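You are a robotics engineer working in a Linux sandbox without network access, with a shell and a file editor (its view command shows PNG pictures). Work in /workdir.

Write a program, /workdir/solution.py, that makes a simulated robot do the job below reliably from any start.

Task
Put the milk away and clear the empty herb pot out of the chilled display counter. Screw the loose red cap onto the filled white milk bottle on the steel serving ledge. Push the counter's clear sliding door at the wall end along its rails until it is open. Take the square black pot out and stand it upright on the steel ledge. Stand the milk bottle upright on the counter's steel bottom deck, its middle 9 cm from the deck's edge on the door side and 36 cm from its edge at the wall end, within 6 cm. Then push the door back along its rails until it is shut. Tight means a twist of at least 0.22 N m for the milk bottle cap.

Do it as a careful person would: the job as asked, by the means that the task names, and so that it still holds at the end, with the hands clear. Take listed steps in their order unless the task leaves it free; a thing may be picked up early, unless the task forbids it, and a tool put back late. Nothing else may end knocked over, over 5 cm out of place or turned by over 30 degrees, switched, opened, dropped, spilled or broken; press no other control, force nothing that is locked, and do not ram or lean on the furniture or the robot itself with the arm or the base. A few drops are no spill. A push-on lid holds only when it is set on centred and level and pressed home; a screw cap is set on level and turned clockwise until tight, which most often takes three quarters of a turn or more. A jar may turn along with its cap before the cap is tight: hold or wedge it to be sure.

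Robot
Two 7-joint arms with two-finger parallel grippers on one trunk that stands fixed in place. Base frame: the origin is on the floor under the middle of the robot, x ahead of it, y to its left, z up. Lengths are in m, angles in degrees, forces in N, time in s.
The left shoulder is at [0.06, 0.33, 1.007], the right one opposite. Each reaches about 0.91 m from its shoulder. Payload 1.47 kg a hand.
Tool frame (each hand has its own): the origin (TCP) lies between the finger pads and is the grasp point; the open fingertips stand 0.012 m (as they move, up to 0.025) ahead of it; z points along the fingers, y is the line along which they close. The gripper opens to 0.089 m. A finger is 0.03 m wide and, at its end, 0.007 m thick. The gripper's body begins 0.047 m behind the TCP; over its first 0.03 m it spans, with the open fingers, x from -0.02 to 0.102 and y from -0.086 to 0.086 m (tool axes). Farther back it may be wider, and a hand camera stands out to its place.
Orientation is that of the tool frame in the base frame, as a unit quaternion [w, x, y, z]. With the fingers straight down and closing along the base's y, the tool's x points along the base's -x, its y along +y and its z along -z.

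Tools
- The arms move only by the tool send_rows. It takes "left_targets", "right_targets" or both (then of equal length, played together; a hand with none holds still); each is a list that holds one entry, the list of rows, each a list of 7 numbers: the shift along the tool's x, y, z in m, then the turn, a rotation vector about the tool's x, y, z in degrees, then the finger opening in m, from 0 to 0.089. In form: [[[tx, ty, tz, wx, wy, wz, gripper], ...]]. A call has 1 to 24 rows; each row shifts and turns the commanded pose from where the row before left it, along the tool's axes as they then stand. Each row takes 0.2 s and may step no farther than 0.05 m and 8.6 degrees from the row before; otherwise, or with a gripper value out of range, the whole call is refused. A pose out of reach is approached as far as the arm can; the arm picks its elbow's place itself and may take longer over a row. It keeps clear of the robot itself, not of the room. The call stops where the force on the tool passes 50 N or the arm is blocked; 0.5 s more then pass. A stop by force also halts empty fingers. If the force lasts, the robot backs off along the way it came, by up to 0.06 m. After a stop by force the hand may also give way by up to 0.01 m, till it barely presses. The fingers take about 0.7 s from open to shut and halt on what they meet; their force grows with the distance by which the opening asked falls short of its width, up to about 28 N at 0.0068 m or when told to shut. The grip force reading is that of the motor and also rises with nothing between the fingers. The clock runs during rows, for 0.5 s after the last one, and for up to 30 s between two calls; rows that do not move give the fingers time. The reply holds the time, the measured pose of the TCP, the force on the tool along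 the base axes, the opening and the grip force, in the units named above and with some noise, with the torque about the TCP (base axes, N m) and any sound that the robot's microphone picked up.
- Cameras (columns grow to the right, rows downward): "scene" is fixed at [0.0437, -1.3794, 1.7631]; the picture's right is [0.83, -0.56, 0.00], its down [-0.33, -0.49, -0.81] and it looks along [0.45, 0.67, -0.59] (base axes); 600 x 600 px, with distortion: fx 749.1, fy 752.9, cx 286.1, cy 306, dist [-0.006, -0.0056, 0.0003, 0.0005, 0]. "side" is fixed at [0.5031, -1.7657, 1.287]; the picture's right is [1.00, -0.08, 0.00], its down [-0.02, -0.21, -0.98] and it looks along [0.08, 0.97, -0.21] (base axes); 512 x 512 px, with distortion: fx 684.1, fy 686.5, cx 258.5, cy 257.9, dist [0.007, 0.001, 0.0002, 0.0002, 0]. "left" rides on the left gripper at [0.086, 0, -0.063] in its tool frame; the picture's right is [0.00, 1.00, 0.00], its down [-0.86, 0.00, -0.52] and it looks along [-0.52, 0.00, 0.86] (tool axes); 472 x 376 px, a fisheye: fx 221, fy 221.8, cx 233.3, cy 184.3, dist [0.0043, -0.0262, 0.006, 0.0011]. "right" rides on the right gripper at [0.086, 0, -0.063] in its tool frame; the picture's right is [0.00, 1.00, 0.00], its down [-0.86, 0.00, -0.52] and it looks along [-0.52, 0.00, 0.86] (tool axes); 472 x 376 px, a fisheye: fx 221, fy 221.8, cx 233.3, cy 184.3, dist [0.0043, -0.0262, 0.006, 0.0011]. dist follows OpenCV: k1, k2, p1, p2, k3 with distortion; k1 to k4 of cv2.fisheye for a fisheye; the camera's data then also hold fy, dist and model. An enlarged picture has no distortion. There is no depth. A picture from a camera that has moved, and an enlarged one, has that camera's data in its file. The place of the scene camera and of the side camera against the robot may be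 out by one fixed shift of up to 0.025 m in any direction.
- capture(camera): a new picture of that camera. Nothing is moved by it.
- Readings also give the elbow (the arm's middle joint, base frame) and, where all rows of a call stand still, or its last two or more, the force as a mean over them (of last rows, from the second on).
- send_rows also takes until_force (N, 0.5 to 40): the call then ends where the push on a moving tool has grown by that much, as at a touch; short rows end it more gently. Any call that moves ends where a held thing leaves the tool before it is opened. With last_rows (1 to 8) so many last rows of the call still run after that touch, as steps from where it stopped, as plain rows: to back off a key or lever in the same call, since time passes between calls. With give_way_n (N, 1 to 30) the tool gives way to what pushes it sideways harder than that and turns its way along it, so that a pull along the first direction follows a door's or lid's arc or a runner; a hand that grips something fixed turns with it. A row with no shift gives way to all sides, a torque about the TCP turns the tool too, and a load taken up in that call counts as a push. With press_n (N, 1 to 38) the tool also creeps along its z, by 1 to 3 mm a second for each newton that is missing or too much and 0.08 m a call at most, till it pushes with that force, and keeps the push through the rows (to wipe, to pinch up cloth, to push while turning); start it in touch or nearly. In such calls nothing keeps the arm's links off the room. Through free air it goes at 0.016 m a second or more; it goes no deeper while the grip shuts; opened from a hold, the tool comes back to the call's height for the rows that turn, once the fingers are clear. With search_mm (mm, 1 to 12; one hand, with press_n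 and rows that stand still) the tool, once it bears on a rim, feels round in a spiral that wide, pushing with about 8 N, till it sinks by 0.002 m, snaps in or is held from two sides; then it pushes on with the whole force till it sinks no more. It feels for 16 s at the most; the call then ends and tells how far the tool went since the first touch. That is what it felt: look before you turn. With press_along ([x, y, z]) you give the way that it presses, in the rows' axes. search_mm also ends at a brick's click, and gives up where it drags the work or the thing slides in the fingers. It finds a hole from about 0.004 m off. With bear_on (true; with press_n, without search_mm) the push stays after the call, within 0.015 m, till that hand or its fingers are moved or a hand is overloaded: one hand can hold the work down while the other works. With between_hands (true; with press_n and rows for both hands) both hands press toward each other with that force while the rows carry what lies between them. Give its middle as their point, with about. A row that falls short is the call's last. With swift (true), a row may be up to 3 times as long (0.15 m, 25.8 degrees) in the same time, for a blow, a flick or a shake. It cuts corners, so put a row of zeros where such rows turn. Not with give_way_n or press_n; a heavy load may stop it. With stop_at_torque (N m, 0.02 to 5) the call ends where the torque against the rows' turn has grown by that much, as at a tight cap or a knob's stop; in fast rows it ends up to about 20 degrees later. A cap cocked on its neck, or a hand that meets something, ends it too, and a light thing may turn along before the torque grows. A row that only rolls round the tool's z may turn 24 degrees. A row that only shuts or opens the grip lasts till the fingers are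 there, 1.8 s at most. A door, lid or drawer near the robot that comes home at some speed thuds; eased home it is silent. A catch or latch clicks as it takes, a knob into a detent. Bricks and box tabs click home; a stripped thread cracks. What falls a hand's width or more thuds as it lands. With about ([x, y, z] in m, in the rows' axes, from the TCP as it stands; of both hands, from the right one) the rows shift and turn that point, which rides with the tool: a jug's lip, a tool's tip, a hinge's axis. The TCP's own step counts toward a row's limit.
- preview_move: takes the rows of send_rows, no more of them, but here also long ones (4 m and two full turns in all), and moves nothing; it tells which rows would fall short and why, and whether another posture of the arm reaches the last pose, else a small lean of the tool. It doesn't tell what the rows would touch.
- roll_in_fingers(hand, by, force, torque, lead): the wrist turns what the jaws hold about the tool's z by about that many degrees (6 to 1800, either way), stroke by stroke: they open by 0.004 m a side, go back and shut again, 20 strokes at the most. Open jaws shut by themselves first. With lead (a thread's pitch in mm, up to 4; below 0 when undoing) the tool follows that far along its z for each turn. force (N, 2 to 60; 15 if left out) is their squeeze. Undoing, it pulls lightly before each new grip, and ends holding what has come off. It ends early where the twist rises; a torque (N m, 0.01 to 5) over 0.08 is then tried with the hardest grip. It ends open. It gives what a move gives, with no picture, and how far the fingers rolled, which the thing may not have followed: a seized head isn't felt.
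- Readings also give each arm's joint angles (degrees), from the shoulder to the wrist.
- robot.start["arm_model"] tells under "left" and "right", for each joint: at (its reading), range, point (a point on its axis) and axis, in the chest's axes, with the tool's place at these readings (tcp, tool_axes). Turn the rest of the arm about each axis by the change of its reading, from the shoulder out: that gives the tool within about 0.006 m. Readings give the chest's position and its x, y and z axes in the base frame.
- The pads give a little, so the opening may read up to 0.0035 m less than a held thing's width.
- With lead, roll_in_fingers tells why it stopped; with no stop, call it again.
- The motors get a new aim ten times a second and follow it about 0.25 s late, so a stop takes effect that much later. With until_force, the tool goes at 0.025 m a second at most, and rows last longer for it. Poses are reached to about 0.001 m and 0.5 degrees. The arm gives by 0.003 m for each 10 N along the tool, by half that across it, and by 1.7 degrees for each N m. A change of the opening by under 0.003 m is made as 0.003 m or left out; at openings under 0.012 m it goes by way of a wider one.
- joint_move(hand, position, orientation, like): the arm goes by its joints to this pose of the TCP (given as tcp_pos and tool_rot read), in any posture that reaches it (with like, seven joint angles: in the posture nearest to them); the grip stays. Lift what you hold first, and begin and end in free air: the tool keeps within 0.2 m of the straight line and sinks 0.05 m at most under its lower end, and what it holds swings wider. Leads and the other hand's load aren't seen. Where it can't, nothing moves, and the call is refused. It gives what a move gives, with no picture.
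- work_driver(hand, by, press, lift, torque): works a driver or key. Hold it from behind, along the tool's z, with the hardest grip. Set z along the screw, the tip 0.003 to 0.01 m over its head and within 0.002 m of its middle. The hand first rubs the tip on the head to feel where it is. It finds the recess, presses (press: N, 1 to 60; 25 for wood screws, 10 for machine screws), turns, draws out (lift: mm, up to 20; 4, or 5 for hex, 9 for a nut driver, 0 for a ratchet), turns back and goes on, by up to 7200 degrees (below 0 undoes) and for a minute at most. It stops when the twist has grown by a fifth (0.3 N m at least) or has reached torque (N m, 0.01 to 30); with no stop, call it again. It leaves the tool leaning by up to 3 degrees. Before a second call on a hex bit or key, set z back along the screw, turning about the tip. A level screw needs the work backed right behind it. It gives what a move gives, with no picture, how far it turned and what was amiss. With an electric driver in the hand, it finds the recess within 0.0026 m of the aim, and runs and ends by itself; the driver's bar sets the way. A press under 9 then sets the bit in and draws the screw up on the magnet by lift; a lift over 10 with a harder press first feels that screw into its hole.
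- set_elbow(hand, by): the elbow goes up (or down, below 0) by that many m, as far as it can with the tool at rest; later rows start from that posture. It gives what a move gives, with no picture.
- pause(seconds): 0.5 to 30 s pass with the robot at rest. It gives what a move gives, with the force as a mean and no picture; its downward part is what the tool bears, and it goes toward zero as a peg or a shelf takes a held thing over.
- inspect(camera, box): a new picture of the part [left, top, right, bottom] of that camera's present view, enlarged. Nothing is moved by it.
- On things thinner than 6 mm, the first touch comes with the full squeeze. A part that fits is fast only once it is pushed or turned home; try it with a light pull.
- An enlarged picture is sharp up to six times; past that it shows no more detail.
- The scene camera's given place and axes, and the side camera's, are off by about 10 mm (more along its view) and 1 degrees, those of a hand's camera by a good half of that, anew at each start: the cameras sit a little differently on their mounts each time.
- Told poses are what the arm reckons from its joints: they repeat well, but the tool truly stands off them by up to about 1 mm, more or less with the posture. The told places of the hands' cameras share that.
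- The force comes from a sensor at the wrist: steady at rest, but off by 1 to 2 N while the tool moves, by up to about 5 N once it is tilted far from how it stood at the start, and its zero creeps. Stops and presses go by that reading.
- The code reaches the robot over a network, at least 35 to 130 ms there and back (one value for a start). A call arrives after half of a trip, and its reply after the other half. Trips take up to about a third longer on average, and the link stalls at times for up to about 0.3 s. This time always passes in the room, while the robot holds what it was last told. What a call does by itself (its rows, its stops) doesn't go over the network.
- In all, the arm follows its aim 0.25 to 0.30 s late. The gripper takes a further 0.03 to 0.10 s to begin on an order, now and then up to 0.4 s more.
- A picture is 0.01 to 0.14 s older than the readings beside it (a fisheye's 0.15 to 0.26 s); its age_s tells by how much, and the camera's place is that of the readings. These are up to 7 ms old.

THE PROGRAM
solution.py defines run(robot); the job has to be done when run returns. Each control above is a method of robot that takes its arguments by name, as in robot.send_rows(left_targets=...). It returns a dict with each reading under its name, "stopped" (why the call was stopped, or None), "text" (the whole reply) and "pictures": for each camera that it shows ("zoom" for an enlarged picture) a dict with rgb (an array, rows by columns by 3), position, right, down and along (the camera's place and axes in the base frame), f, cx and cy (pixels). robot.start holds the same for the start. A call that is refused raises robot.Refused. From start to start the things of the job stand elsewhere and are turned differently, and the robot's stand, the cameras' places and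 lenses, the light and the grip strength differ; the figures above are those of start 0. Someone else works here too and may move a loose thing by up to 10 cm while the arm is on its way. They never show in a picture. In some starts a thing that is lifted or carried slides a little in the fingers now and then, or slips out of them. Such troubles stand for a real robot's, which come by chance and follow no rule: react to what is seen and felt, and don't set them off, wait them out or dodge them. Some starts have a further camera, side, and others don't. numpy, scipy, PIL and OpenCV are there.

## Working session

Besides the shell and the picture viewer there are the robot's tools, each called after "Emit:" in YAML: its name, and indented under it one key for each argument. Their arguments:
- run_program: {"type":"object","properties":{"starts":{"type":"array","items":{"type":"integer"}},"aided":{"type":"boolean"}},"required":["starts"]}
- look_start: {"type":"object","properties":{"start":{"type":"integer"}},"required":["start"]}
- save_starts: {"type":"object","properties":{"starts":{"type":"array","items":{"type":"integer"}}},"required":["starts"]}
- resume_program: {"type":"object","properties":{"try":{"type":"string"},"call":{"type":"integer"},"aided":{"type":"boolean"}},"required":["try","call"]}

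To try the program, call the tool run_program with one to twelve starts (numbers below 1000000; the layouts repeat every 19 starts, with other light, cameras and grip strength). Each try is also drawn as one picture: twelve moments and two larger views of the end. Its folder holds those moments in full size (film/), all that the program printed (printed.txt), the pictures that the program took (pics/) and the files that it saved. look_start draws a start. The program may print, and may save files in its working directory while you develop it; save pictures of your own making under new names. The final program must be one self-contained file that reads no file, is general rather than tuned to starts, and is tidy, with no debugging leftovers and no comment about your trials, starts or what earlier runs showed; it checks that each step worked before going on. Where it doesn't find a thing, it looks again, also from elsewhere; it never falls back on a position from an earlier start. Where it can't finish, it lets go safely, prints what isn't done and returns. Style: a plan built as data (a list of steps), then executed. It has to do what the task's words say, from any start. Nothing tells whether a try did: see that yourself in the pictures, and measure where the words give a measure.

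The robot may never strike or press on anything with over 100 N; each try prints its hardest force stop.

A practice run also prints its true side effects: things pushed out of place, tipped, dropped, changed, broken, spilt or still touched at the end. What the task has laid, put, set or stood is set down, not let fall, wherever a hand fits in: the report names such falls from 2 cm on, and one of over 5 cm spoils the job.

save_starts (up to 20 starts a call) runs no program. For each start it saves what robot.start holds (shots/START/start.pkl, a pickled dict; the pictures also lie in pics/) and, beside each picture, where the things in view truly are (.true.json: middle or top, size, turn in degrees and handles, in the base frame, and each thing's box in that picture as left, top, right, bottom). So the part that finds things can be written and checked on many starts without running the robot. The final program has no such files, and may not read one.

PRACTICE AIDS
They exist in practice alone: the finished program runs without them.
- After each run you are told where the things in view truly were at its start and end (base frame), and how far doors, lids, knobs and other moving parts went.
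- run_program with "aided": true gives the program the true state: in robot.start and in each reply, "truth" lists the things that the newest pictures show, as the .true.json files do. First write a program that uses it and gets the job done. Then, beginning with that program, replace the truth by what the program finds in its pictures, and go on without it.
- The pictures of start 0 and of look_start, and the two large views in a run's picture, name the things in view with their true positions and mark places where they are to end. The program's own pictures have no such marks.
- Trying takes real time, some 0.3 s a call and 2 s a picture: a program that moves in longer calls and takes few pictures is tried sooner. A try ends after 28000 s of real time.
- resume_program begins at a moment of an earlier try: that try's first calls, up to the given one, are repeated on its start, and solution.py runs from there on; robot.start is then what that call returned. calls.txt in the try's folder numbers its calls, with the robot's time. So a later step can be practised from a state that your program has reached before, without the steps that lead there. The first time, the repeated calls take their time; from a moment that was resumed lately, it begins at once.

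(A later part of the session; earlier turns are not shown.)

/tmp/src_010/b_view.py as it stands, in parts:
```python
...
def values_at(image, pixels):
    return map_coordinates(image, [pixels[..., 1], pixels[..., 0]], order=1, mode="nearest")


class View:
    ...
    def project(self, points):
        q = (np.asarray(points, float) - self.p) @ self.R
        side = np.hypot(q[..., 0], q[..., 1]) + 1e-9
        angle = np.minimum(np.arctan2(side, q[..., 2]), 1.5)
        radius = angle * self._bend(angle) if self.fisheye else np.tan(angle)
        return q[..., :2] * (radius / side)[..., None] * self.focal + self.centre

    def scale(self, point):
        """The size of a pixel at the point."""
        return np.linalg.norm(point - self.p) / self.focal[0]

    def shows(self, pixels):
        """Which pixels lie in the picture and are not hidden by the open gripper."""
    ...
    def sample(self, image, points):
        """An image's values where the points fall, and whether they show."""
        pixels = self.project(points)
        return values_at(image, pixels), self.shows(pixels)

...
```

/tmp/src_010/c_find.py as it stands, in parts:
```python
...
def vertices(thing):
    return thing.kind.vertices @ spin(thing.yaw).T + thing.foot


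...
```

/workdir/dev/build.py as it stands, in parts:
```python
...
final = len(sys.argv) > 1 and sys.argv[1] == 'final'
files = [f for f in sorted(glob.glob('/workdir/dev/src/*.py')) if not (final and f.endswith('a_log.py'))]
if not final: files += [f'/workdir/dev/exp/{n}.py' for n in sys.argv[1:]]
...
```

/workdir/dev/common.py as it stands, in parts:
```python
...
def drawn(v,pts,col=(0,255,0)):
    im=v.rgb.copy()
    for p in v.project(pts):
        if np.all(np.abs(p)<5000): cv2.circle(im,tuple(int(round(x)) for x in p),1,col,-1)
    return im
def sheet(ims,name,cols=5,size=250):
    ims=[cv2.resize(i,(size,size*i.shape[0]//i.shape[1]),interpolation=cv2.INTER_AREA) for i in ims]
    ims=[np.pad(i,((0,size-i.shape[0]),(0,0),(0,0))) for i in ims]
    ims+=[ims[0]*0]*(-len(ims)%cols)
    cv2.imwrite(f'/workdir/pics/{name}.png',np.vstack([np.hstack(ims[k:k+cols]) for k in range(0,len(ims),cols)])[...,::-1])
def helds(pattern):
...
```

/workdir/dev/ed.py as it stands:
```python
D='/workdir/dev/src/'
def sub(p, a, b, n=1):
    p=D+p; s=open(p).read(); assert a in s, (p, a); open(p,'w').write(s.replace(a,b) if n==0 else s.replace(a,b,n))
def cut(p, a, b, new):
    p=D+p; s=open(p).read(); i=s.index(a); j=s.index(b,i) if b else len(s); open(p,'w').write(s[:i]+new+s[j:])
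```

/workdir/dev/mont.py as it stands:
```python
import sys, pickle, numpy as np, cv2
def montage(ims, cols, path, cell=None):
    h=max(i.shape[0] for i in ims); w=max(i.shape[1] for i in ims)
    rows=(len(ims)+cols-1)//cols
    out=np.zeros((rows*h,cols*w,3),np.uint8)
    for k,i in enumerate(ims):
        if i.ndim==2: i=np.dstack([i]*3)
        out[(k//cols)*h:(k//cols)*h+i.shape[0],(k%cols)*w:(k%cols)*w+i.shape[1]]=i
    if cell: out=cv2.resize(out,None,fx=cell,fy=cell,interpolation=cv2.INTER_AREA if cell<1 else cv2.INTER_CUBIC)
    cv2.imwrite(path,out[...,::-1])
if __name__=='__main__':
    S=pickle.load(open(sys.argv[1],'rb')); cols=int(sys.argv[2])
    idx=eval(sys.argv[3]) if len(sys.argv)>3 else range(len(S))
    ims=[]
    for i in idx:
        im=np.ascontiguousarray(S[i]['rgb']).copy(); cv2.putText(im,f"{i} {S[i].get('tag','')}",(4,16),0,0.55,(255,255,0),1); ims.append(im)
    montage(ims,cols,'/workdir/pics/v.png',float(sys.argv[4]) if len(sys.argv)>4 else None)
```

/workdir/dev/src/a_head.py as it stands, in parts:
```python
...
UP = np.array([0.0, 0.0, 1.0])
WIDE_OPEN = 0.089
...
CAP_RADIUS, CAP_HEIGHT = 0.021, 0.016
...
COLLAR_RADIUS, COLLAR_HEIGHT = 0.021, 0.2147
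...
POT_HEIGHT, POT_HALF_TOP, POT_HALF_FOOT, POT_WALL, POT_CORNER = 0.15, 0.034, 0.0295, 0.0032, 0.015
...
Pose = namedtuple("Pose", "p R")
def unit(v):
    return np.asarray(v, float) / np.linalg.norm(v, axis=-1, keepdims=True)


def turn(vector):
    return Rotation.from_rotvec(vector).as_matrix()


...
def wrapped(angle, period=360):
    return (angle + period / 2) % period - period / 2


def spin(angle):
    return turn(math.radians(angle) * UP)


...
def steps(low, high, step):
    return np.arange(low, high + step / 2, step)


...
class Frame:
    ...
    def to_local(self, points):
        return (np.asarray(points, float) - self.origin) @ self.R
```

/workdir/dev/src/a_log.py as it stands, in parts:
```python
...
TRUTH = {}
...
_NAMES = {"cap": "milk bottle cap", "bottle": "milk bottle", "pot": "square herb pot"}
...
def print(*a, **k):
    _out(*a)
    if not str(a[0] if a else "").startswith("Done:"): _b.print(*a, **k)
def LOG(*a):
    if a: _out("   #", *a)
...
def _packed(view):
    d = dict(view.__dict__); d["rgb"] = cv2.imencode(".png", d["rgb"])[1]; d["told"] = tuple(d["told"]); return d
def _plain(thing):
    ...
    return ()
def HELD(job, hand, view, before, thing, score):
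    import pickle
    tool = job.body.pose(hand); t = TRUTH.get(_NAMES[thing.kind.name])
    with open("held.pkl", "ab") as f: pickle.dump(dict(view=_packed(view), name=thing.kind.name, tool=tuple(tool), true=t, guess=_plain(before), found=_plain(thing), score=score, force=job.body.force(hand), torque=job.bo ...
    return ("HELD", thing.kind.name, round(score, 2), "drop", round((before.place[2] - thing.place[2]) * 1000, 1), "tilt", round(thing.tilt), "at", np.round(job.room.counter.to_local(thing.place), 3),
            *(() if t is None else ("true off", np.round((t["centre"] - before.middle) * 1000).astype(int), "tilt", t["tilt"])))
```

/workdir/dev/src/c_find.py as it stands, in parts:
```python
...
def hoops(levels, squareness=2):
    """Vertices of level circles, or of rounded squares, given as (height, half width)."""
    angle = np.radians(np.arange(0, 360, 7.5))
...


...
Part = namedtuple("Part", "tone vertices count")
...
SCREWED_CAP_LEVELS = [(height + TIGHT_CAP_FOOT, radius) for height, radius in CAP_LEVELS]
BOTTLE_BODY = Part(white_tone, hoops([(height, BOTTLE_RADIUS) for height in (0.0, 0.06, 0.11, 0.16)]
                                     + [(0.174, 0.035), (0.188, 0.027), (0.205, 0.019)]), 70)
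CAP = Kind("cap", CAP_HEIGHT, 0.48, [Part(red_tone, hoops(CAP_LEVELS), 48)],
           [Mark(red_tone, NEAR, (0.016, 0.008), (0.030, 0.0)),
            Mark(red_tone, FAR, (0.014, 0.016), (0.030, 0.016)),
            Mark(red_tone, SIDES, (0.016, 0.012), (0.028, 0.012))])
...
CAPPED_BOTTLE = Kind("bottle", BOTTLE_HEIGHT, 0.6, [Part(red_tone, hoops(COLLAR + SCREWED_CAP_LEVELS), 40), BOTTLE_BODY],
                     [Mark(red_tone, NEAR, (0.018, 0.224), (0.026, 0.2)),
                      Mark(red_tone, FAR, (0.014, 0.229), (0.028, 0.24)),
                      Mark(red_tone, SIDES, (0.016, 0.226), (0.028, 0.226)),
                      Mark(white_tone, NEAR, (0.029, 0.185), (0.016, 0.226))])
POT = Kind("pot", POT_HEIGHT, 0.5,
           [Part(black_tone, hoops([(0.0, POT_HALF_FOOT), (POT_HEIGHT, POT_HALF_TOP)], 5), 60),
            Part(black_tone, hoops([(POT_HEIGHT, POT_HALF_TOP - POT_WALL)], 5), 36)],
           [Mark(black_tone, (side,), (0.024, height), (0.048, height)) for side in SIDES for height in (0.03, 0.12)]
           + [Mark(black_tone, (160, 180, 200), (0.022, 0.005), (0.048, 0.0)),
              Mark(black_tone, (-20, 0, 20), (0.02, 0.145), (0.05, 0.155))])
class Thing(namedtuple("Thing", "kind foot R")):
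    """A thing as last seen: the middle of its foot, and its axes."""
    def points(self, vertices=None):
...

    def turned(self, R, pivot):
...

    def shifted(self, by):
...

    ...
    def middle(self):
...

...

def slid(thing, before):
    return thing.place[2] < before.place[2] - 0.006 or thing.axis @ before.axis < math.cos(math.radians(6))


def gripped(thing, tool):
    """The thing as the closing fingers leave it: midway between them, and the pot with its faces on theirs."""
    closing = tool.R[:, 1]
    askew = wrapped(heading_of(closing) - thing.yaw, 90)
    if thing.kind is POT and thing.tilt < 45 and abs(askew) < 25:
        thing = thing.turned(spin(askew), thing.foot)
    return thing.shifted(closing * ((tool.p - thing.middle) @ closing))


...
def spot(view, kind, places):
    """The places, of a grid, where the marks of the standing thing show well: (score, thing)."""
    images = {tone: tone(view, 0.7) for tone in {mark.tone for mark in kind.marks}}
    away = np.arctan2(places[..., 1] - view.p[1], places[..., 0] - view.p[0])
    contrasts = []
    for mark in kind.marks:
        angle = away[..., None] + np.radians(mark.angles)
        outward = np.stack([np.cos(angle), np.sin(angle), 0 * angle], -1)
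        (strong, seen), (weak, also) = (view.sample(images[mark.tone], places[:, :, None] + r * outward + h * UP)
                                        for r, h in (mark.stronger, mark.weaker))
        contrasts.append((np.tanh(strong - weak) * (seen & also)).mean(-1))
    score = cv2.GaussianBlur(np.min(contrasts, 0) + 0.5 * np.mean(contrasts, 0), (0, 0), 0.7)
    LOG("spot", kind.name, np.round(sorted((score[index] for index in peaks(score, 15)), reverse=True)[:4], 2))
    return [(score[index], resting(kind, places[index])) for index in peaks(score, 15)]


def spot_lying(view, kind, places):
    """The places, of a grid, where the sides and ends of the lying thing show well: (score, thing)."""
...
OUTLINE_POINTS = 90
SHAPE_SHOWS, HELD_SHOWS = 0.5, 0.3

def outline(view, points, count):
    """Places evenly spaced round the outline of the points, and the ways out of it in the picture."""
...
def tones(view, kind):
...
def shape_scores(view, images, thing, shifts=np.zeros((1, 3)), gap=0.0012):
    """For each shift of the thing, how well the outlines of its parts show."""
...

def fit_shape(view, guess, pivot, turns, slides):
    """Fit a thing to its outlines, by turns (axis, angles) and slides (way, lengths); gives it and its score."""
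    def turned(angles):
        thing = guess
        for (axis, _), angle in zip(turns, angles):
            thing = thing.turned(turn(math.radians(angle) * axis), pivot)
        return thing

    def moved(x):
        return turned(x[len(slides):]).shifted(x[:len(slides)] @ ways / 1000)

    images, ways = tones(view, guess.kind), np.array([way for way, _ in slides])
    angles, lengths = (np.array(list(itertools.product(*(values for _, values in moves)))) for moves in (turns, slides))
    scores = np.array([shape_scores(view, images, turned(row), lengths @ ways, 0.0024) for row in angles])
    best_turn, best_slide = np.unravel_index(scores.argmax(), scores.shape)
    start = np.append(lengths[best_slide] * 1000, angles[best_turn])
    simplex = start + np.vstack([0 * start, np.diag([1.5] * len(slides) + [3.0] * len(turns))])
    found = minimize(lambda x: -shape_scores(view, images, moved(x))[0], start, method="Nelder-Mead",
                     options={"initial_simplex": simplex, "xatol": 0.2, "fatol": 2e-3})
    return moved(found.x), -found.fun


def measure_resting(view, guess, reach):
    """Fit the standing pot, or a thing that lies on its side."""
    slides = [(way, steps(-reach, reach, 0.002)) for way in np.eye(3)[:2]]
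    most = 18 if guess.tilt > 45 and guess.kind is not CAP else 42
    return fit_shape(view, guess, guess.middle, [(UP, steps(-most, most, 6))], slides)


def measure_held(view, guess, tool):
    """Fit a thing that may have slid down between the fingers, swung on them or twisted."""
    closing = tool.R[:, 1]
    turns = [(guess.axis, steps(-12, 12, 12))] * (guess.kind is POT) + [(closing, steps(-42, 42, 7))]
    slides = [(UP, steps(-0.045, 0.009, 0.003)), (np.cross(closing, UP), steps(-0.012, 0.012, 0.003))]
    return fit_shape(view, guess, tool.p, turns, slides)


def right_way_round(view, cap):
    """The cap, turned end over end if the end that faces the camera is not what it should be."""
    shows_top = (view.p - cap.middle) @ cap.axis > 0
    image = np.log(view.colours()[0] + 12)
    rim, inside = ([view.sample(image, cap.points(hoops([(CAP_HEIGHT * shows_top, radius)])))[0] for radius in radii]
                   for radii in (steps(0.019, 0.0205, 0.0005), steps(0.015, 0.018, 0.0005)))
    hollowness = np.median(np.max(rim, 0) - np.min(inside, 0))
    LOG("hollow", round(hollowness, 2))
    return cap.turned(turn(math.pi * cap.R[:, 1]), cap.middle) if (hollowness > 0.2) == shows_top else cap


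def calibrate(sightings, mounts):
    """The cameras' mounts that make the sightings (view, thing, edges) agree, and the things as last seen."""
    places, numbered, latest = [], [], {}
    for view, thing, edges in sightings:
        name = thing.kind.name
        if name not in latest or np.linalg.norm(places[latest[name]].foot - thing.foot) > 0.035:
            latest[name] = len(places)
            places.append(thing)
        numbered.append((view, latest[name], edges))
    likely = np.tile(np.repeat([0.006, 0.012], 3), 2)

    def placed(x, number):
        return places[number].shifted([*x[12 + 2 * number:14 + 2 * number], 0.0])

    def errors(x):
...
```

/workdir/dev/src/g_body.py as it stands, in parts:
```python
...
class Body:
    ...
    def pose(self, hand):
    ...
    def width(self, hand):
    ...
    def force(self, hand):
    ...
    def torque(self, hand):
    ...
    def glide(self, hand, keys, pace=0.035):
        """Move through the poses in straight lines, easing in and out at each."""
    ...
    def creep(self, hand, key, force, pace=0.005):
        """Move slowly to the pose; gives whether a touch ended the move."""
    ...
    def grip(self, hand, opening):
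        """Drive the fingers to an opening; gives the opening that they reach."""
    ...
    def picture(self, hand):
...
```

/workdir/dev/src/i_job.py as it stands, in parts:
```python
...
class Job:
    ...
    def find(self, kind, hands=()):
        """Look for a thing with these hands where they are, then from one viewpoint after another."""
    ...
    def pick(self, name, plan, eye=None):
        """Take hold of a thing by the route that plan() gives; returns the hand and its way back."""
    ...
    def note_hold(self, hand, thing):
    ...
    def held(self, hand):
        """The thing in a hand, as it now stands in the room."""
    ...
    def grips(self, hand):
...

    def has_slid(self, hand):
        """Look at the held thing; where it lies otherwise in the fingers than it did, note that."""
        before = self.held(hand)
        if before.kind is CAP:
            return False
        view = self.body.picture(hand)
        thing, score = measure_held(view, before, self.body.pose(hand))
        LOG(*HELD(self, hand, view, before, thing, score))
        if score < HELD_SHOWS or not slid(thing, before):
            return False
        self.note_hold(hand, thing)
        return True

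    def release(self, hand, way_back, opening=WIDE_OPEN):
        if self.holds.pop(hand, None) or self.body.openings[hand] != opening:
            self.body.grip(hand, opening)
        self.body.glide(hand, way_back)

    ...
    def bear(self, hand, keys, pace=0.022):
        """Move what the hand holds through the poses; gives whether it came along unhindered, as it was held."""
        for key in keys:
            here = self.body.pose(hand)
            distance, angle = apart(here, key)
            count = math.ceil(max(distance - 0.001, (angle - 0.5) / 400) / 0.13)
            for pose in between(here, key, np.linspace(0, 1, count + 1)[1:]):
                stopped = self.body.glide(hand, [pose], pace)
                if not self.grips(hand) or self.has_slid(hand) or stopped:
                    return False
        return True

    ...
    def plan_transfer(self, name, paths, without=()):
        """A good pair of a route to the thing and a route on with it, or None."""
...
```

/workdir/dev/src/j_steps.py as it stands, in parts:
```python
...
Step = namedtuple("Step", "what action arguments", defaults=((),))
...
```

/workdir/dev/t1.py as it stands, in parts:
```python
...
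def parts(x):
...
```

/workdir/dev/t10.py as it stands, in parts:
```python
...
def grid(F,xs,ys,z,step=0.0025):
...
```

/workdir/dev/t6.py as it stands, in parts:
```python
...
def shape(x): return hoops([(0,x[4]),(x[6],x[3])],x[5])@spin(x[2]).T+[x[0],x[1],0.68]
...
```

View /workdir/pics/v.png

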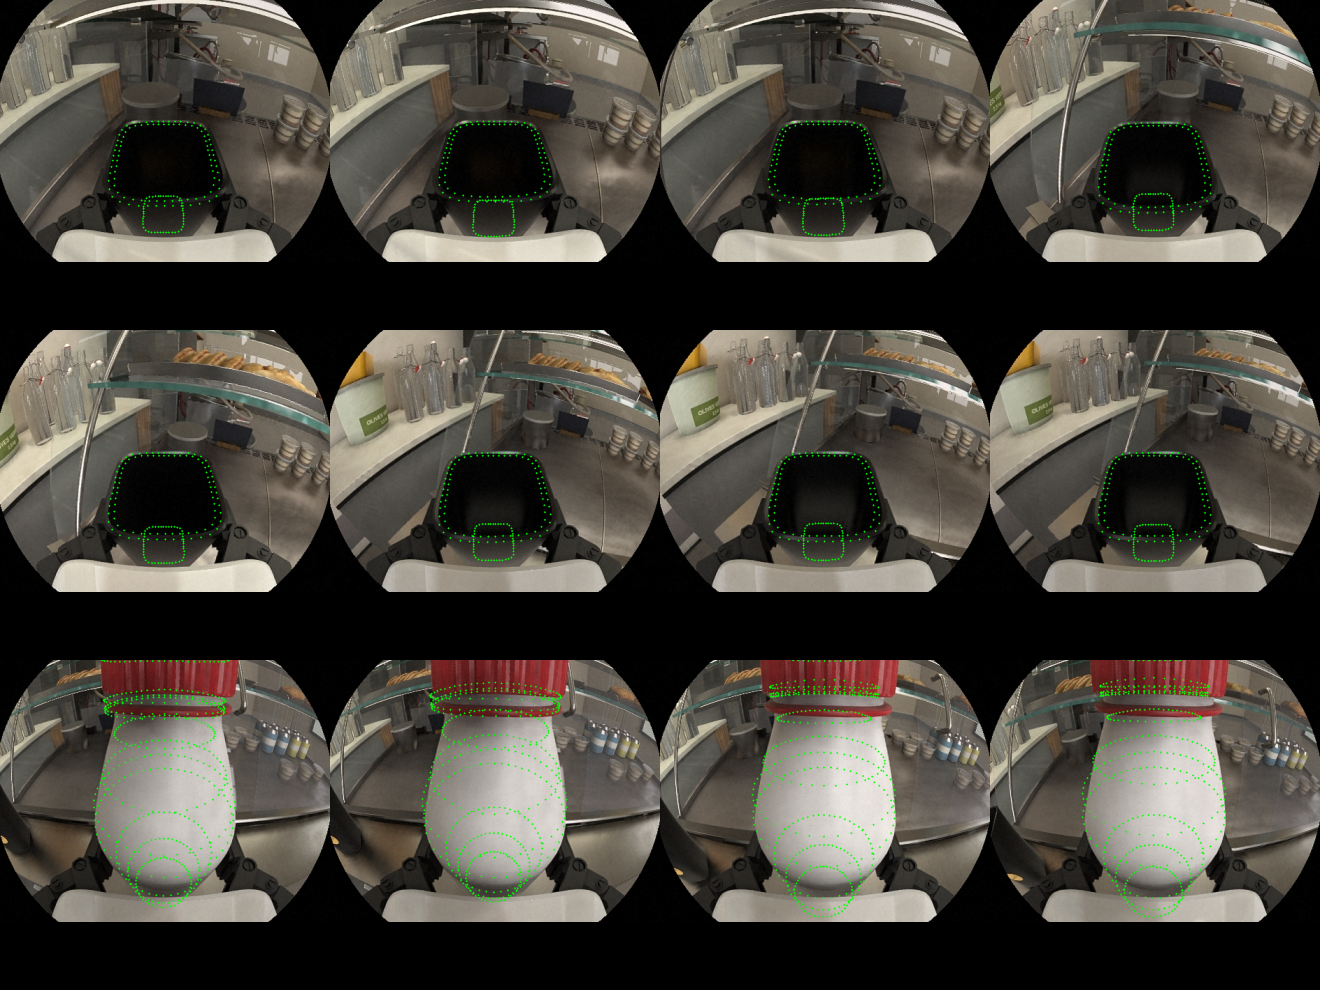

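```bash
cd /workdir/dev; cat > t23.py <<'EOF'
from common import *
H=[h for h in helds(sys.argv[1]) if h['name']!='cap']
ims=[]; t0=time.time(); n=0
HP=POT._replace(parts=[POT.parts[1]._replace(count=60)])
HB=CAPPED_BOTTLE._replace(parts=[Part(red_tone,hoops([(COLLAR_HEIGHT-.001,.021),(COLLAR_HEIGHT+.001,.021)]),40),Part(red_tone,hoops(SCREWED_CAP_LEVELS),40),BOTTLE_BODY._replace(count=40)])
def meas(view,g,tool,base):
    closing=tool.R[:,1]; fw=np.cross(closing,UP); pot=g.kind.name=='pot'
    if base: return fit_shape(view,g,tool.p,[(UP,steps(-12,12,4) if pot else [0.])],[(fw,steps(-.008,.008,.002)),(closing,steps(-.002,.002,.002)),(UP,steps(-.004,.004,.002))])
    return fit_shape(view,g,tool.p,[(closing,steps(-60,60,3))],[(UP,steps(-.045,.015,.0015))])
for (run,name),g in itertools.groupby(H,lambda h:(h['run'],h['name'])):
    row=[]; base=None
    for h in g:
        if len(h['way'])==1 and np.linalg.norm(h['way'][0].p-h['tool'].p)<0.002 and h['thing'][0][2]>0.7 and name=='bottle' and h['tool'].p[2]<0.81: continue
        kind=POT if name=='pot' else CAPPED_BOTTLE; hk=HP if name=='pot' else HB
        w=h['way'][0]; th=gripped(Thing(kind,h['thing'][0],spin(h['thing'][1])),w); M=h['tool'].R@w.R.T
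        first=len(h['way'])==1 and np.linalg.norm(h['way'][0].p-h['tool'].p)<0.002
        nom=th.turned(M,w.p).shifted(h['tool'].p-w.p)
        th=(th if first else base).turned(M,w.p).shifted(h['tool'].p-w.p)
        f,s=meas(h['view'],th._replace(kind=hk),h['tool'],first); n+=1; f=f._replace(kind=kind)
        t=h['true']
        if first: base=f; row.append('BASE %.2f %s y%.0f'%(s,np.round((f.foot-th.foot)*1000).astype(int),wrapped(f.yaw-th.yaw))); 
        else: row.append('%.2f d%.0f t%.0f%s'%(s,(th.middle[2]-f.middle[2])*1000,f.tilt,'' if t is None or (abs(nom.middle[2]-t['centre'][2])<.002 and t['tilt']<2) else '(%.0f,%d)'%((nom.middle[2]-t['centre'][2])*1000,t['tilt']))+('!' if slid(f,th) else ''))
        if slid(f,th) or s<0.3: ims.append(drawn(h['view'],np.vstack([f.points(p.vertices) for p in kind.parts])))
    if row: print(run[4:],name,' | '.join(row))
print((time.time()-t0)/n,len(ims))
if ims: sheet(ims[:12],'v',4,330)
EOF
OMP_NUM_THREADS=1 python t23.py '010*'
```

```text
Traceback (most recent call last):
  File "/workdir/dev/t23.py", line 19, in <module>
    f,s=meas(h['view'],th._replace(kind=hk),h['tool'],first); n+=1; f=f._replace(kind=kind)
        ~~~~^^^^^^^^^^^^^^^^^^^^^^^^^^^^^^^^^^^^^^^^^^^^^^^^
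  File "/workdir/dev/t23.py", line 9, in meas
    return fit_shape(view,g,tool.p,[(closing,steps(-60,60,3))],[(UP,steps(-.045,.015,.0015))])
  File "<string>", line 573, in fit_shape
  File "<string>", line 557, in shape_scores
ValueError: need at least one array to concatenate
```

```bash
cd /workdir/dev; cat > /tmp/e.py <<'EOF'
import sys; sys.path.insert(0,'/workdir/dev')
from ed import *
cut('c_find.py','''    contrasts = []
    for part, image in zip(thing.kind.parts, images):''','def fit_shape','''    contrasts = []
    for part, image in zip(thing.kind.parts, images):
        points = thing.points(part.vertices)
        faces_camera = np.ptp(part.vertices[:, 2]) > 0 or (view.p - points[0]) @ thing.axis > 0
        places, normals = outline(view, points, part.count)
        pixels = view.project(places + shifts[:, None])
        step = normals * max(1.0, gap / view.scale(points.mean(0)))
        contrast = values_at(image, pixels - step) - values_at(image, pixels + step)
        contrasts.append(np.tanh(contrast / 0.4) * view.shows(pixels) if faces_camera else 0.3 + 0 * contrast)
    return np.hstack(contrasts).mean(1)


''')
EOF
python /tmp/e.py; OMP_NUM_THREADS=1 python t23.py '010*'
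```

```text
start10 pot BASE 0.95 [ 3  1 -2] y-1 | 0.95 d-1 t2 | 0.96 d0 t1 | 0.98 d2 t4(1,3) | 0.99 d2 t5(1,4) | 0.96 d1 t6(1,4) | 0.98 d1 t6(1,4)! | 0.97 d1 t7(1,4)!
start10 bottle BASE 0.35 [ 4 -1 -1] y-1 | 0.30 d6 t21! | 0.30 d7 t21! | 0.31 d7 t21! | 0.29 d7 t21! | 0.30 d7 t22! | 0.29 d8 t21!
start13 bottle BASE 0.35 [-3 -2 -1] y-2 | 0.35 d2 t11! | 0.33 d2 t10! | BASE 0.52 [-1  8  0] y5 | 0.36 d2 t9! | 0.37 d3 t9!
start13 pot BASE 0.74 [-2 -1  0] y4 | 0.73 d-0 t0 | 0.71 d1 t1 | 0.70 d-1 t1 | 0.75 d0 t0 | 0.74 d0 t0 | 0.68 d0 t1 | 0.59 d-3 t12!
start13 bottle BASE 0.51 [-5  9  0] y4 | 0.53 d0 t1 | 0.51 d-0 t1 | 0.51 d0 t1 | 0.51 d1 t1 | 0.52 d0 t2 | 0.53 d0 t2
start16 bottle BASE 0.19 [ 5 -2 -1] y2 | 0.20 d-0 t1 | 0.19 d0 t1
start16 pot BASE 0.83 [ 0  1 -1] y7 | 0.87 d4 t1(7,0) | 0.84 d6 t2(8,1)! | 0.65 d16 t7(23,1)! | 0.64 d16 t7(23,1)! | 0.58 d3 t7(7,37)! | 0.59 d5 t7(-9,55)! | 0.64 d4 t5(-10,56)
start2 pot BASE 0.89 [ 2 -1 -2] y-6 | 0.89 d-0 t0 | 0.86 d-1 t1 | 0.84 d-1 t1 | 0.84 d-1 t1 | 0.83 d-1 t1 | 0.82 d-1 t0 | 0.80 d-2 t1
start2 bottle BASE 0.47 [ 4 -2  0] y0 | 0.48 d-0 t1 | 0.31 d-6 t8! | 0.35 d-5 t7! | 0.35 d-6 t8! | 0.32 d-5 t9! | 0.47 d-1 t1
start3 pot BASE 0.73 [ 7 -2  0] y-15 | 0.70 d1 t0 | 0.71 d0 t1(-1,2) | 0.69 d1 t0 | 0.72 d1 t1 | 0.66 d1 t2(-1,2) | 0.67 d1 t1 | 0.66 d1 t1
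start3 bottle BASE 0.50 [ 8 -3 -3] y-0 | 0.52 d-0 t1 | 0.54 d-0 t1 | 0.54 d0 t1 | 0.53 d-0 t1 | 0.53 d0 t1 | 0.53 d-0 t1
start4 bottle BASE 0.51 [ 4 -6 -1] y0 | 0.53 d-0 t1 | 0.57 d0 t1
start4 pot BASE 0.70 [2 1 0] y5 | 0.70 d-0 t1 | 0.70 d-0 t2 | 0.70 d-0 t0 | 0.70 d-0 t3 | 0.70 d0 t1 | 0.70 d-1 t1 | 0.70 d-0 t1
start4 bottle BASE 0.53 [ 2 -8 -1] y1 | 0.54 d-0 t1 | 0.52 d-0 t0 | 0.51 d1 t2 | 0.52 d1 t1 | 0.53 d0 t1 | 0.54 d0 t1
start5 pot BASE 0.87 [0 0 2] y-1 | 0.86 d1 t2 | 0.87 d-0 t0 | 0.85 d0 t0 | 0.87 d-0 t1 | 0.87 d1 t2 | 0.80 d0 t0 | 0.81 d-1 t0
start5 bottle BASE 0.33 [ 2  3 -1] y-0 | 0.31 d3 t5! | 0.30 d4 t5! | 0.33 d4 t8! | 0.32 d4 t7! | 0.35 d4 t7! | 0.25 d6 t23!
start7 pot BASE 0.71 [ 0  0 -2] y-0 | 0.70 d-0 t0 | 0.71 d0 t1 | 0.70 d0 t2 | 0.70 d-0 t2 | 0.70 d-1 t0 | 0.69 d0 t1 | 0.69 d-1 t1
start7 bottle BASE 0.27 [ 1  0 -1] y3 | 0.26 d-0 t3 | 0.27 d-3 t5 | 0.26 d-2 t5 | 0.28 d-3 t5 | 0.27 d-3 t5 | 0.27 d-3 t6
start8 pot BASE 0.73 [-3  3  1] y-6 | 0.73 d-0 t0 | 0.70 d-0 t0 | 0.70 d-0 t1 | 0.73 d-0 t0 | 0.61 d-2 t12! | 0.63 d-2 t13! | 0.63 d-3 t13!
start8 bottle BASE 0.48 [ 8 -3 -1] y4 | 0.49 d-0 t0 | 0.49 d-0 t0 | 0.48 d-0 t1 | 0.49 d-0 t0 | 0.49 d-0 t0 | 0.48 d0 t0
start9 bottle BASE 0.49 [ 0 -8  0] y2 | 0.49 d-0 t0 | 0.48 d-0 t0
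start9 pot BASE 0.61 [ 1 -4 -2] y0 | 0.62 d-1 t1 | 0.60 d-3 t1 | 0.57 d-2 t1 | 0.58 d-1 t1 | 0.53 d-1 t1 | 0.53 d-1 t1 | 0.58 d-0 t0
start9 bottle BASE 0.14 [ 6 -5 -2] y-2 | 0.32 d10 t28! | 0.33 d10 t29! | 0.32 d9 t31! | 0.30 d9 t32! | 0.31 d9 t32! | 0.30 d9 t32!
0.07340024091020415 48
```

```bash
cd /workdir/dev; cat > /tmp/e.py <<'EOF'
import sys; sys.path.insert(0,'/workdir/dev')
from ed import *
cut('c_find.py','''    contrasts = []
    for part, image in zip(thing.kind.parts, images):''','def fit_shape','''    contrasts = []
    for part, image in zip(thing.kind.parts, images):
        points = thing.points(part.vertices)
        if np.ptp(part.vertices[:, 2]) or (view.p - points[0]) @ thing.axis > 0:
            places, normals = outline(view, points, part.count)
            pixels = view.project(places + shifts[:, None])
            step = normals * max(1.0, gap / view.scale(points.mean(0)))
            contrast = values_at(image, pixels - step) - values_at(image, pixels + step)
            contrasts.append(np.tanh(contrast / 0.4) * view.shows(pixels))
    return np.hstack(contrasts).mean(1)


''')
cut('c_find.py','def fit_shape','def right_way_round','''def measure_resting(view, guess, reach):
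    """Fit the standing pot, or a thing that lies on its side, to its outlines; gives it and its score."""
    def moved(x, y, angle):
        return guess.turned(spin(angle), guess.middle).shifted([x / 1000, y / 1000, 0.0])

    images, span = tones(view, guess.kind), steps(-reach, reach, 0.002)
    shifts = np.array([(x, y, 0.0) for x in span for y in span])
    angles = steps(-18, 18, 6) if guess.tilt > 45 and guess.kind is not CAP else steps(-42, 42, 6)
    scores = np.array([shape_scores(view, images, moved(0, 0, angle), shifts, 0.0024) for angle in angles])
    best_angle, best_shift = np.unravel_index(scores.argmax(), scores.shape)
    start = np.append(shifts[best_shift, :2] * 1000, angles[best_angle])
    simplex = start + np.vstack([np.zeros(3), np.diag([1.5, 1.5, 3.0])])
    found = minimize(lambda x: -shape_scores(view, images, moved(*x))[0], start, method="Nelder-Mead",
                     options={"initial_simplex": simplex, "xatol": 0.2, "fatol": 2e-3})
    return moved(*found.x), -found.fun


def top_marks(view, thing):
    """Pairs of points, in its own frame, on either side of the edges that the top of a held thing shows."""
    if thing.kind is POT:
        x, y = np.meshgrid(*[steps(-0.038, 0.038, 0.001)] * 2)
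        surface = np.stack([x, y, 0 * x + POT_HEIGHT], -1)
    else:
        toward = unit((view.p - thing.foot) @ thing.R * [1, 1, 0])
        aside, z = (grid[..., None] for grid in np.meshgrid(steps(-0.03, 0.03, 0.001), steps(0.2, 0.236, 0.001)))
        surface = aside * np.cross(UP, toward) + np.sqrt(np.maximum(CAP_RADIUS ** 2 - aside ** 2, 0)) * toward + z * UP
    values, seen = view.sample(thing.kind.parts[0].tone(view, 1.5), thing.points(surface))
    pairs = []
    for axis in (0, 1):
        first, second = (np.moveaxis(surface, axis, 0)[rows] for rows in (slice(2, None), slice(None, -2)))
        along, shown = np.moveaxis(values, axis, 0), np.moveaxis(seen, axis, 0)
        rise = (along[2:] - along[:-2]) * (shown[2:] & shown[:-2])
        edge = (np.abs(rise) > 0.3) & (np.abs(rise) == maximum_filter(np.abs(rise), (3, 1)))
        pairs.append(np.where(rise[edge, None] > 0, [first[edge], second[edge]], [second[edge], first[edge]]))
    return np.concatenate(pairs, 1)


def measure_held(view, before, marks, tool):
    """Follow the marks of a thing that may have slid down between the fingers or swung on them.

    Gives the thing, how well the marks show there, and how well they still show where they were.
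    """
    image = before.kind.parts[0].tone(view, 1.5)

    def scores(thing, drops):
        (strong, weak), seen = view.sample(image, thing.points(marks)[:, None] - drops[:, None, None] * UP)
        return (np.tanh((strong - weak) / 0.4) * seen.all(0)).mean(1)

    drops = steps(-0.009, 0.045, 0.001)
    swung = [before.turned(turn(math.radians(angle) * tool.R[:, 1]), tool.p) for angle in steps(-50, 50, 1)]
    table = np.array([scores(thing, drops) for thing in swung])
    swing, drop = np.unravel_index(table.argmax(), table.shape)
    return swung[swing].shifted(-drops[drop] * UP), table.max(), table[45:56, 5:15].max()


''')
EOF
python /tmp/e.py; cat > t23.py <<'EOF'
from common import *
H=[h for h in helds(sys.argv[1]) if h['name']!='cap']
ims=[]; t0=time.time(); n=0
for (run,name),g in itertools.groupby(H,lambda h:(h['run'],h['name'])):
    row=[]; base=None
    for h in g:
        if len(h['way'])==1 and np.linalg.norm(h['way'][0].p-h['tool'].p)<0.002 and h['thing'][0][2]>0.7 and name=='bottle' and h['tool'].p[2]<0.81: continue
        kind=POT if name=='pot' else CAPPED_BOTTLE
        w=h['way'][0]; th=gripped(Thing(kind,h['thing'][0],spin(h['thing'][1])),w); M=h['tool'].R@w.R.T
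        first=len(h['way'])==1 and np.linalg.norm(h['way'][0].p-h['tool'].p)<0.002
        th=th.turned(M,w.p).shifted(h['tool'].p-w.p); t=h['true']
        if first:
            marks=top_marks(h['view'],th); row.append('BASE %d'%marks.shape[1])
            if 'b' in sys.argv: ims.append(drawn(h['view'],th.points(marks.mean(0))))
            continue
        f,s,s0=measure_held(h['view'],th,marks,h['tool']); n+=1
        row.append('%.2f/%.2f d%.0f t%.0f%s'%(s,s0,(th.middle[2]-f.middle[2])*1000,f.tilt,'' if t is None or (abs(th.middle[2]-t['centre'][2])<.002 and t['tilt']<2) else '(%.0f,%d)'%((th.middle[2]-t['centre'][2])*1000,t['tilt']))+('!' if slid(f,th) else ''))
        if 'b' not in sys.argv and (slid(f,th) or s<0.3): ims.append(drawn(h['view'],f.points(marks.mean(0))))
    if row: print(run[4:],name,' | '.join(row))
print((time.time()-t0)/n,len(ims))
if ims: sheet(ims[:12],'v',4,330)
EOF
OMP_NUM_THREADS=1 python t23.py '010*'
```

```text
start10 pot BASE 410 | 0.85/0.85 d0 t0 | 0.82/0.82 d0 t0 | 0.66/0.66 d2 t3(1,3) | 0.68/0.68 d2 t2(1,4) | 0.63/0.63 d2 t3(1,4) | 0.64/0.64 d2 t4(1,4) | 0.62/0.62 d2 t4(1,4)
start10 bottle BASE 321 | 0.83/0.83 d0 t0 | 0.71/0.71 d1 t0 | 0.58/0.58 d1 t0 | 0.59/0.59 d0 t0 | 0.67/0.67 d0 t0 | 0.58/0.58 d0 t0
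start13 bottle BASE 123 | 0.92/0.92 d0 t0 | 0.86/0.86 d-0 t1 | BASE 130 | 0.85/0.85 d0 t0 | 0.43/0.43 d1 t1
start13 pot BASE 304 | 0.80/0.80 d0 t0 | 0.59/0.59 d1 t0 | 0.62/0.62 d1 t1 | 0.56/0.56 d1 t1 | 0.52/0.52 d0 t0 | 0.51/0.51 d0 t0 | 0.49/0.49 d1 t1
start13 bottle BASE 120 | 0.87/0.87 d0 t0 | 0.81/0.81 d0 t0 | 0.70/0.70 d-0 t1 | 0.69/0.69 d0 t0 | 0.72/0.72 d-0 t1 | 0.72/0.72 d0 t0
start16 bottle BASE 66 | 0.79/0.79 d0 t0 | 0.63/0.63 d0 t0
start16 pot BASE 343 | 0.78/0.76 d6 t1(7,0)! | 0.68/0.42 d8 t0(8,1)! | 0.32/0.08 d15 t4(23,1)! | 0.36/0.13 d16 t4(23,1)! | 0.25/0.19 d16 t3(7,37)! | 0.24/0.21 d8 t4(-9,55)! | 0.25/0.25 d2 t2(-10,56)
start2 pot BASE 301 | 0.94/0.94 d0 t0 | 0.93/0.93 d0 t0 | 0.78/0.78 d0 t1 | 0.85/0.85 d0 t0 | 0.83/0.83 d0 t0 | 0.81/0.81 d0 t1 | 0.82/0.82 d0 t0
start2 bottle BASE 291 | 0.87/0.87 d-0 t1 | 0.81/0.81 d0 t0 | 0.67/0.67 d0 t0 | 0.74/0.74 d-0 t1 | 0.73/0.73 d-0 t1 | 0.70/0.70 d-1 t0
start3 pot BASE 307 | 0.94/0.94 d1 t0 | 0.95/0.95 d1 t0(-1,2) | 0.85/0.85 d1 t1 | 0.90/0.90 d0 t0 | 0.85/0.85 d1 t1(-1,2) | 0.85/0.85 d-0 t1 | 0.83/0.83 d1 t1
start3 bottle BASE 156 | 0.82/0.82 d0 t1 | 0.72/0.72 d0 t1 | 0.69/0.69 d1 t2 | 0.61/0.61 d1 t2 | 0.62/0.62 d0 t1 | 0.64/0.64 d0 t1
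start4 bottle BASE 127 | 0.89/0.89 d0 t1 | 0.80/0.80 d2 t5
start4 pot BASE 329 | 0.89/0.89 d0 t0 | 0.88/0.88 d0 t0 | 0.82/0.82 d1 t0 | 0.82/0.82 d-0 t1 | 0.81/0.81 d1 t0 | 0.80/0.80 d0 t0 | 0.75/0.75 d0 t0
start4 bottle BASE 113 | 0.93/0.93 d0 t0 | 0.78/0.78 d0 t1 | 0.78/0.78 d1 t1 | 0.71/0.71 d1 t1 | 0.73/0.73 d2 t5 | 0.71/0.71 d0 t0
start5 pot BASE 294 | 0.91/0.91 d-0 t1 | 0.89/0.89 d0 t0 | 0.85/0.85 d0 t0 | 0.83/0.83 d-0 t1 | 0.82/0.82 d0 t0 | 0.75/0.75 d0 t0 | 0.76/0.76 d0 t0
start5 bottle BASE 290 | 0.88/0.88 d0 t0 | 0.85/0.85 d0 t0 | 0.55/0.55 d0 t0 | 0.65/0.65 d0 t0 | 0.76/0.76 d0 t0 | 0.61/0.61 d0 t0
start7 pot BASE 556 | 0.80/0.80 d1 t0 | 0.88/0.88 d1 t0 | 0.80/0.80 d1 t1 | 0.80/0.80 d1 t1 | 0.77/0.77 d1 t1 | 0.76/0.76 d-0 t1 | 0.78/0.78 d1 t1
start7 bottle BASE 71 | 0.91/0.91 d-0 t1 | 0.73/0.73 d0 t0 | 0.64/0.64 d1 t1 | 0.74/0.74 d1 t1 | 0.74/0.74 d-0 t1 | 0.73/0.73 d0 t0
start8 pot BASE 328 | 0.87/0.87 d0 t0 | 0.69/0.69 d1 t0 | 0.68/0.68 d1 t0 | 0.69/0.69 d0 t0 | 0.59/0.59 d-0 t1 | 0.56/0.56 d1 t0 | 0.57/0.57 d0 t0
start8 bottle BASE 161 | 0.79/0.79 d0 t0 | 0.66/0.66 d0 t0 | 0.43/0.43 d1 t4 | 0.37/0.37 d1 t1 | 0.47/0.47 d0 t0 | 0.41/0.41 d1 t4
start9 bottle BASE 152 | 0.84/0.84 d0 t0 | 0.55/0.55 d0 t0
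start9 pot BASE 186 | 0.91/0.91 d0 t0 | 0.89/0.89 d-0 t1 | 0.82/0.82 d-0 t1 | 0.83/0.83 d0 t0 | 0.82/0.82 d0 t0 | 0.86/0.86 d0 t0 | 0.87/0.87 d0 t0
start9 bottle BASE 241 | 0.89/0.89 d0 t0 | 0.88/0.88 d0 t0 | 0.83/0.83 d-1 t0 | 0.80/0.80 d0 t0 | 0.81/0.81 d0 t0 | 0.69/0.69 d-1 t1
0.54552585509286 7
```

```bash
cd /workdir/dev; cat > /tmp/e.py <<'EOF'
import sys; sys.path.insert(0,'/workdir/dev')
from ed import *
cut('c_find.py','''    values, seen = view.sample(thing.kind.parts[0].tone(view, 1.5)''','def right_way_round','''    pairs = np.hstack([np.reshape(pair, (2, -1, 3)) for pair in
                       ([surface[2:], surface[:-2]], [surface[:, 2:], surface[:, :-2]])])
    pairs = np.hstack([pairs, pairs[::-1]])
    (strong, weak), seen = view.sample(thing.kind.parts[0].tone(view, 1.5), thing.points(pairs))
    contrast = (strong - weak) * seen.all(0)
    best = np.argsort(-contrast)[:NMARKS]
    return pairs[:, best[contrast[best] > 0.3]]


def slid(view, before, marks, tool):
    """Follow the marks of a held thing; gives how it lies where it has slid or swung in the fingers, else None."""
    def scores(thing):
        (strong, weak), seen = view.sample(image, thing.points(marks)[:, None] - drops[:, None, None] * UP)
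        return (np.tanh((strong - weak) / 0.4) * seen.all(0)).mean(1)

    image = before.kind.parts[0].tone(view, 1.5)
    angles, drops = steps(-50, 50, 2), steps(-0.009, 0.045, 0.001)
    swung = [before.turned(turn(math.radians(angle) * tool.R[:, 1]), tool.p) for angle in angles]
    table = np.array([scores(thing) for thing in swung])
    swing, drop = np.unravel_index(table.argmax(), table.shape)
    unmoved = table[np.abs(angles) < 7][:, np.abs(drops) < 0.0055].max()
    LOG("marks", marks.shape[1], "%.2f/%.2f d%.0f a%.0f" % (table.max(), unmoved, drops[drop] * 1000, angles[swing]))
    if table.max() > max(0.3, unmoved + 0.06):
        return swung[swing].shifted(-drops[drop] * UP)
    return before if unmoved < 0.22 else None


''')
cut('c_find.py','def slid(thing, before)','def gripped','')
sub('c_find.py','SHAPE_SHOWS, HELD_SHOWS = 0.5, 0.3','SHAPE_SHOWS = 0.5')
EOF
python /tmp/e.py; cat > t23.py <<'EOF'
from common import *
import common
H=[h for h in helds(sys.argv[1]) if h['name']!='cap']
for N in (150,300):
  common.NMARKS=N; worst=[]
  for (run,name),g in itertools.groupby(H,lambda h:(h['run'],h['name'])):
    row=[]; common.LOG=lambda *a:row.append(a[2])
    for h in g:
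        if len(h['way'])==1 and np.linalg.norm(h['way'][0].p-h['tool'].p)<0.002 and h['thing'][0][2]>0.7 and name=='bottle' and h['tool'].p[2]<0.81: continue
        kind=POT if name=='pot' else CAPPED_BOTTLE
        w=h['way'][0]; th=gripped(Thing(kind,h['thing'][0],spin(h['thing'][1])),w); M=h['tool'].R@w.R.T
        first=len(h['way'])==1 and np.linalg.norm(h['way'][0].p-h['tool'].p)<0.002
        th=th.turned(M,w.p).shifted(h['tool'].p-w.p); t=h['true']
        if first: marks=top_marks(h['view'],th); continue
        f=slid(h['view'],th,marks,h['tool'])
        if f: row[-1]+='!'
    if row: 
        if any('!' in r for r in row): print(run[4:],name,marks.shape[1],' | '.join(row))
        else: worst.append(name[0]+min(row))
  print(N,worst)
EOF
OMP_NUM_THREADS=1 python t23.py '010*'
```

```text
start16 pot 150 0.93/0.93 d5 a0 | 0.88/0.70 d8 a0! | 0.61/0.16 d12 a-50! | 0.63/0.30 d12 a-50! | 0.58/0.53 d27 a-6 | 0.58/0.53 d34 a-10 | 0.56/0.52 d31 a-10
start8 pot 150 1.00/1.00 d-0 a0 | 0.92/0.92 d-0 a0 | 0.93/0.93 d1 a0 | 0.98/0.98 d-0 a0 | 0.75/0.70 d-6 a-34 | 0.73/0.68 d-6 a-34 | 0.71/0.63 d-6 a-36!
150 ['p0.93/0.93 d2 a4', 'b0.96/0.96 d-0 a0', 'b0.85/0.85 d1 a-2', 'p0.66/0.66 d3 a-2', 'b0.83/0.83 d-0 a0', 'b0.62/0.62 d-0 a0', 'p0.86/0.86 d-1 a0', 'b0.97/0.97 d-1 a0', 'p0.93/0.93 d1 a0', 'b0.84/0.84 d-0 a0', 'b0.96/0.96 d-0 a0', 'p0.99/0.99 d-0 a-2', 'b0.87/0.87 d-0 a0', 'p0.90/0.90 d-0 a0', 'b0.99/0.99 d-0 a0', 'p0.90/0.90 d1 a2', 'b0.56/0.56 d1 a0', 'b0.45/0.45 d-0 a0', 'b0.66/0.66 d-0 a0', 'p0.97/0.97 d-0 a0', 'b0.96/0.96 d1 a-2']
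start16 pot 300 0.94/0.94 d5 a0 | 0.85/0.58 d8 a0! | 0.49/0.09 d15 a-4! | 0.57/0.23 d15 a-4! | 0.49/0.48 d2 a8 | 0.48/0.48 d2 a6 | 0.49/0.49 d2 a6
300 ['p0.93/0.93 d2 a4', 'b0.86/0.86 d1 a0', 'b0.58/0.58 d1 a-2', 'p0.74/0.74 d2 a-2', 'b0.65/0.65 d-0 a0', 'b0.62/0.62 d-0 a0', 'p0.88/0.88 d-1 a0', 'b0.84/0.84 d-1 a0', 'p0.94/0.94 d1 a0', 'b0.63/0.63 d1 a-2', 'b0.74/0.74 d-0 a0', 'p0.98/0.98 d-0 a0', 'b0.68/0.68 d1 a-2', 'p0.91/0.91 d-0 a0', 'b0.93/0.93 d-0 a0', 'p0.89/0.89 d1 a0', 'b0.56/0.56 d1 a0', 'p0.69/0.69 d1 a0', 'b0.33/0.33 d-0 a0', 'b0.55/0.55 d-0 a0', 'p0.96/0.96 d-0 a0', 'b0.83/0.83 d-2 a2']
```

```bash
cd /workdir/dev; cat > /tmp/e.py <<'EOF'
import sys; sys.path.insert(0,'/workdir/dev')
from ed import *
cut('c_find.py','''    pairs = np.hstack([np.reshape''','def slid(','''    image, marks = thing.kind.parts[0].tone(view, 1.5), []
    for grid in (surface, surface.swapaxes(0, 1)):
        for pairs in (np.array([grid[2:], grid[:-2]]), np.array([grid[:-2], grid[2:]])):
            (strong, weak), seen = view.sample(image, thing.points(pairs))
            contrast = (strong - weak) * seen.all(0)
            marks.append(pairs[:, (contrast > 0.3) & (contrast == maximum_filter(contrast, (3, 1)))])
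    return np.hstack(marks)


''')
sub('c_find.py','''table = np.array([scores(thing) for thing in swung])''','''table = np.array([scores(thing) for thing in swung]) - np.abs(angles)[:, None] / 400''')
sub('c_find.py','''    if table.max() > max(0.3, unmoved + 0.06):''','''    if table.max() > max(0.25, unmoved + 0.06):''')
cut('i_job.py','    def has_slid','    def release','''    def has_slid(self, hand, marks):
        """Look at the held thing; where it lies otherwise in the fingers than it did, note that."""
        view = self.body.picture(hand)
        thing = slid(view, self.held(hand), marks, self.body.pose(hand))
        LOG(*HELD(self, hand, view, thing))
        if thing:
            self.note_hold(hand, thing)
        return thing is not None

''')
sub('i_job.py','''        for key in keys:
            here = self.body.pose(hand)
            distance''','''        marks = () if self.holds[hand].kind is CAP else top_marks(self.body.picture(hand), self.held(hand))
        for key in keys:
            here = self.body.pose(hand)
            distance''')
sub('i_job.py','''if not self.grips(hand) or self.has_slid(hand) or stopped:''','''if not self.grips(hand) or (np.size(marks) > 200 and self.has_slid(hand, marks)) or stopped:''')
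cut('a_log.py','def HELD','','''def HELD(job, hand, view, thing):
    import pickle
    before = job.held(hand); tool = job.body.pose(hand); t = TRUTH.get(_NAMES[before.kind.name])
    with open("held.pkl", "ab") as f: pickle.dump(dict(view=_packed(view), name=before.kind.name, tool=tuple(tool), true=t, guess=_plain(before), force=job.body.force(hand), torque=job.body.torque(hand), width=job.body.width(hand)), f)
    return ("SLID" if thing else "HELD", before.kind.name, "at", np.round(job.room.counter.to_local(before.place), 3),
            *(() if t is None else ("true off", np.round((t["centre"] - before.middle) * 1000).astype(int), "tilt", t["tilt"])))
''')
EOF
python /tmp/e.py; sed -i 's/for N in (150,300)/for N in (0,)/' t23.py; OMP_NUM_THREADS=1 python t23.py '010*'
cat > exp/slide.py <<'EOF'
def slides(job, name):
    import pickle
    body, room = job.body, job.room
    thing = job.find(POT) if name == "pot" else job.find(CAPPED_BOTTLE)
    hand, back = job.pick(name, lambda: (job.plan_transfer(name, paths_down) or [None])[0])
    here = body.pose(hand); hold = job.held(hand); nominal = job.holds[hand]
    base = body.picture(hand); marks = top_marks(base, hold); data = []
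    for up, pitch in ((0.005, 0), (0.01, 0), (0.02, 0), (0.03, 0), (0.0, 10), (0.01, 20), (0.0, 35), (0.01, -7)):
        if name == "pot" and up > 0.021: continue
        body.grip(hand, WIDE_OPEN)
        side = here.R[:, 1] * np.sign(here.R[2, 0] + 1e-6)
        key = Pose(here.p + up * UP, turn(math.radians(-pitch) * side) @ here.R)
        if body.creep(hand, key, 5): print("touch"); continue
        body.grip(hand, 0.0); view = body.picture(hand); before = job.held(hand)
        got = slid(view, before, marks, body.pose(hand))
        print(name, up, pitch, got and (np.round((got.foot - hold.foot) * 1000).astype(int), round(got.tilt)))
        data.append(dict(view=_packed(view), before=_plain(before), tool=tuple(body.pose(hand)), up=up, pitch=pitch))
    pickle.dump(dict(base=_packed(base), hold=_plain(hold), data=data), open("slides_%s.pkl" % name, "wb"))
    body.grip(hand, WIDE_OPEN); body.glide(hand, [here]); job.release(hand, back)
PLAN = PLAN[:4] + [Step("slides", slides, ("bottle",)), PLAN[4], Step("slides", slides, ("pot",))] + PLAN[5:]
EOF
cd ..; python dev/build.py slide
```

```text
start16 pot 343 0.76/0.76 d5 a0 | 0.68/0.44 d8 a0! | 0.31/0.07 d15 a-4! | 0.35/0.12 d16 a-4! | 0.23/0.20 d18 a2! | 0.23/0.21 d8 a4! | 0.24/0.24 d2 a-2
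0 ['p0.60/0.60 d2 a4', 'b0.58/0.58 d-0 a0', 'b0.49/0.49 d1 a-2', 'p0.45/0.45 d1 a0', 'b0.67/0.67 d-0 a0', 'b0.63/0.63 d-0 a0', 'p0.77/0.77 d-1 a0', 'b0.65/0.65 d-0 a0', 'p0.83/0.83 d1 a0', 'b0.59/0.59 d-0 a0', 'b0.73/0.73 d2 a-6', 'p0.75/0.75 d-0 a0', 'b0.68/0.68 d1 a0', 'p0.75/0.75 d-0 a0', 'b0.55/0.55 d-0 a0', 'p0.76/0.76 d-0 a0', 'b0.53/0.53 d-0 a0', 'p0.56/0.56 d1 a0', 'b0.31/0.31 d1 a-4', 'b0.55/0.55 d-0 a0', 'p0.82/0.82 d-0 a0', 'b0.64/0.64 d-2 a2']
1933 lines
```

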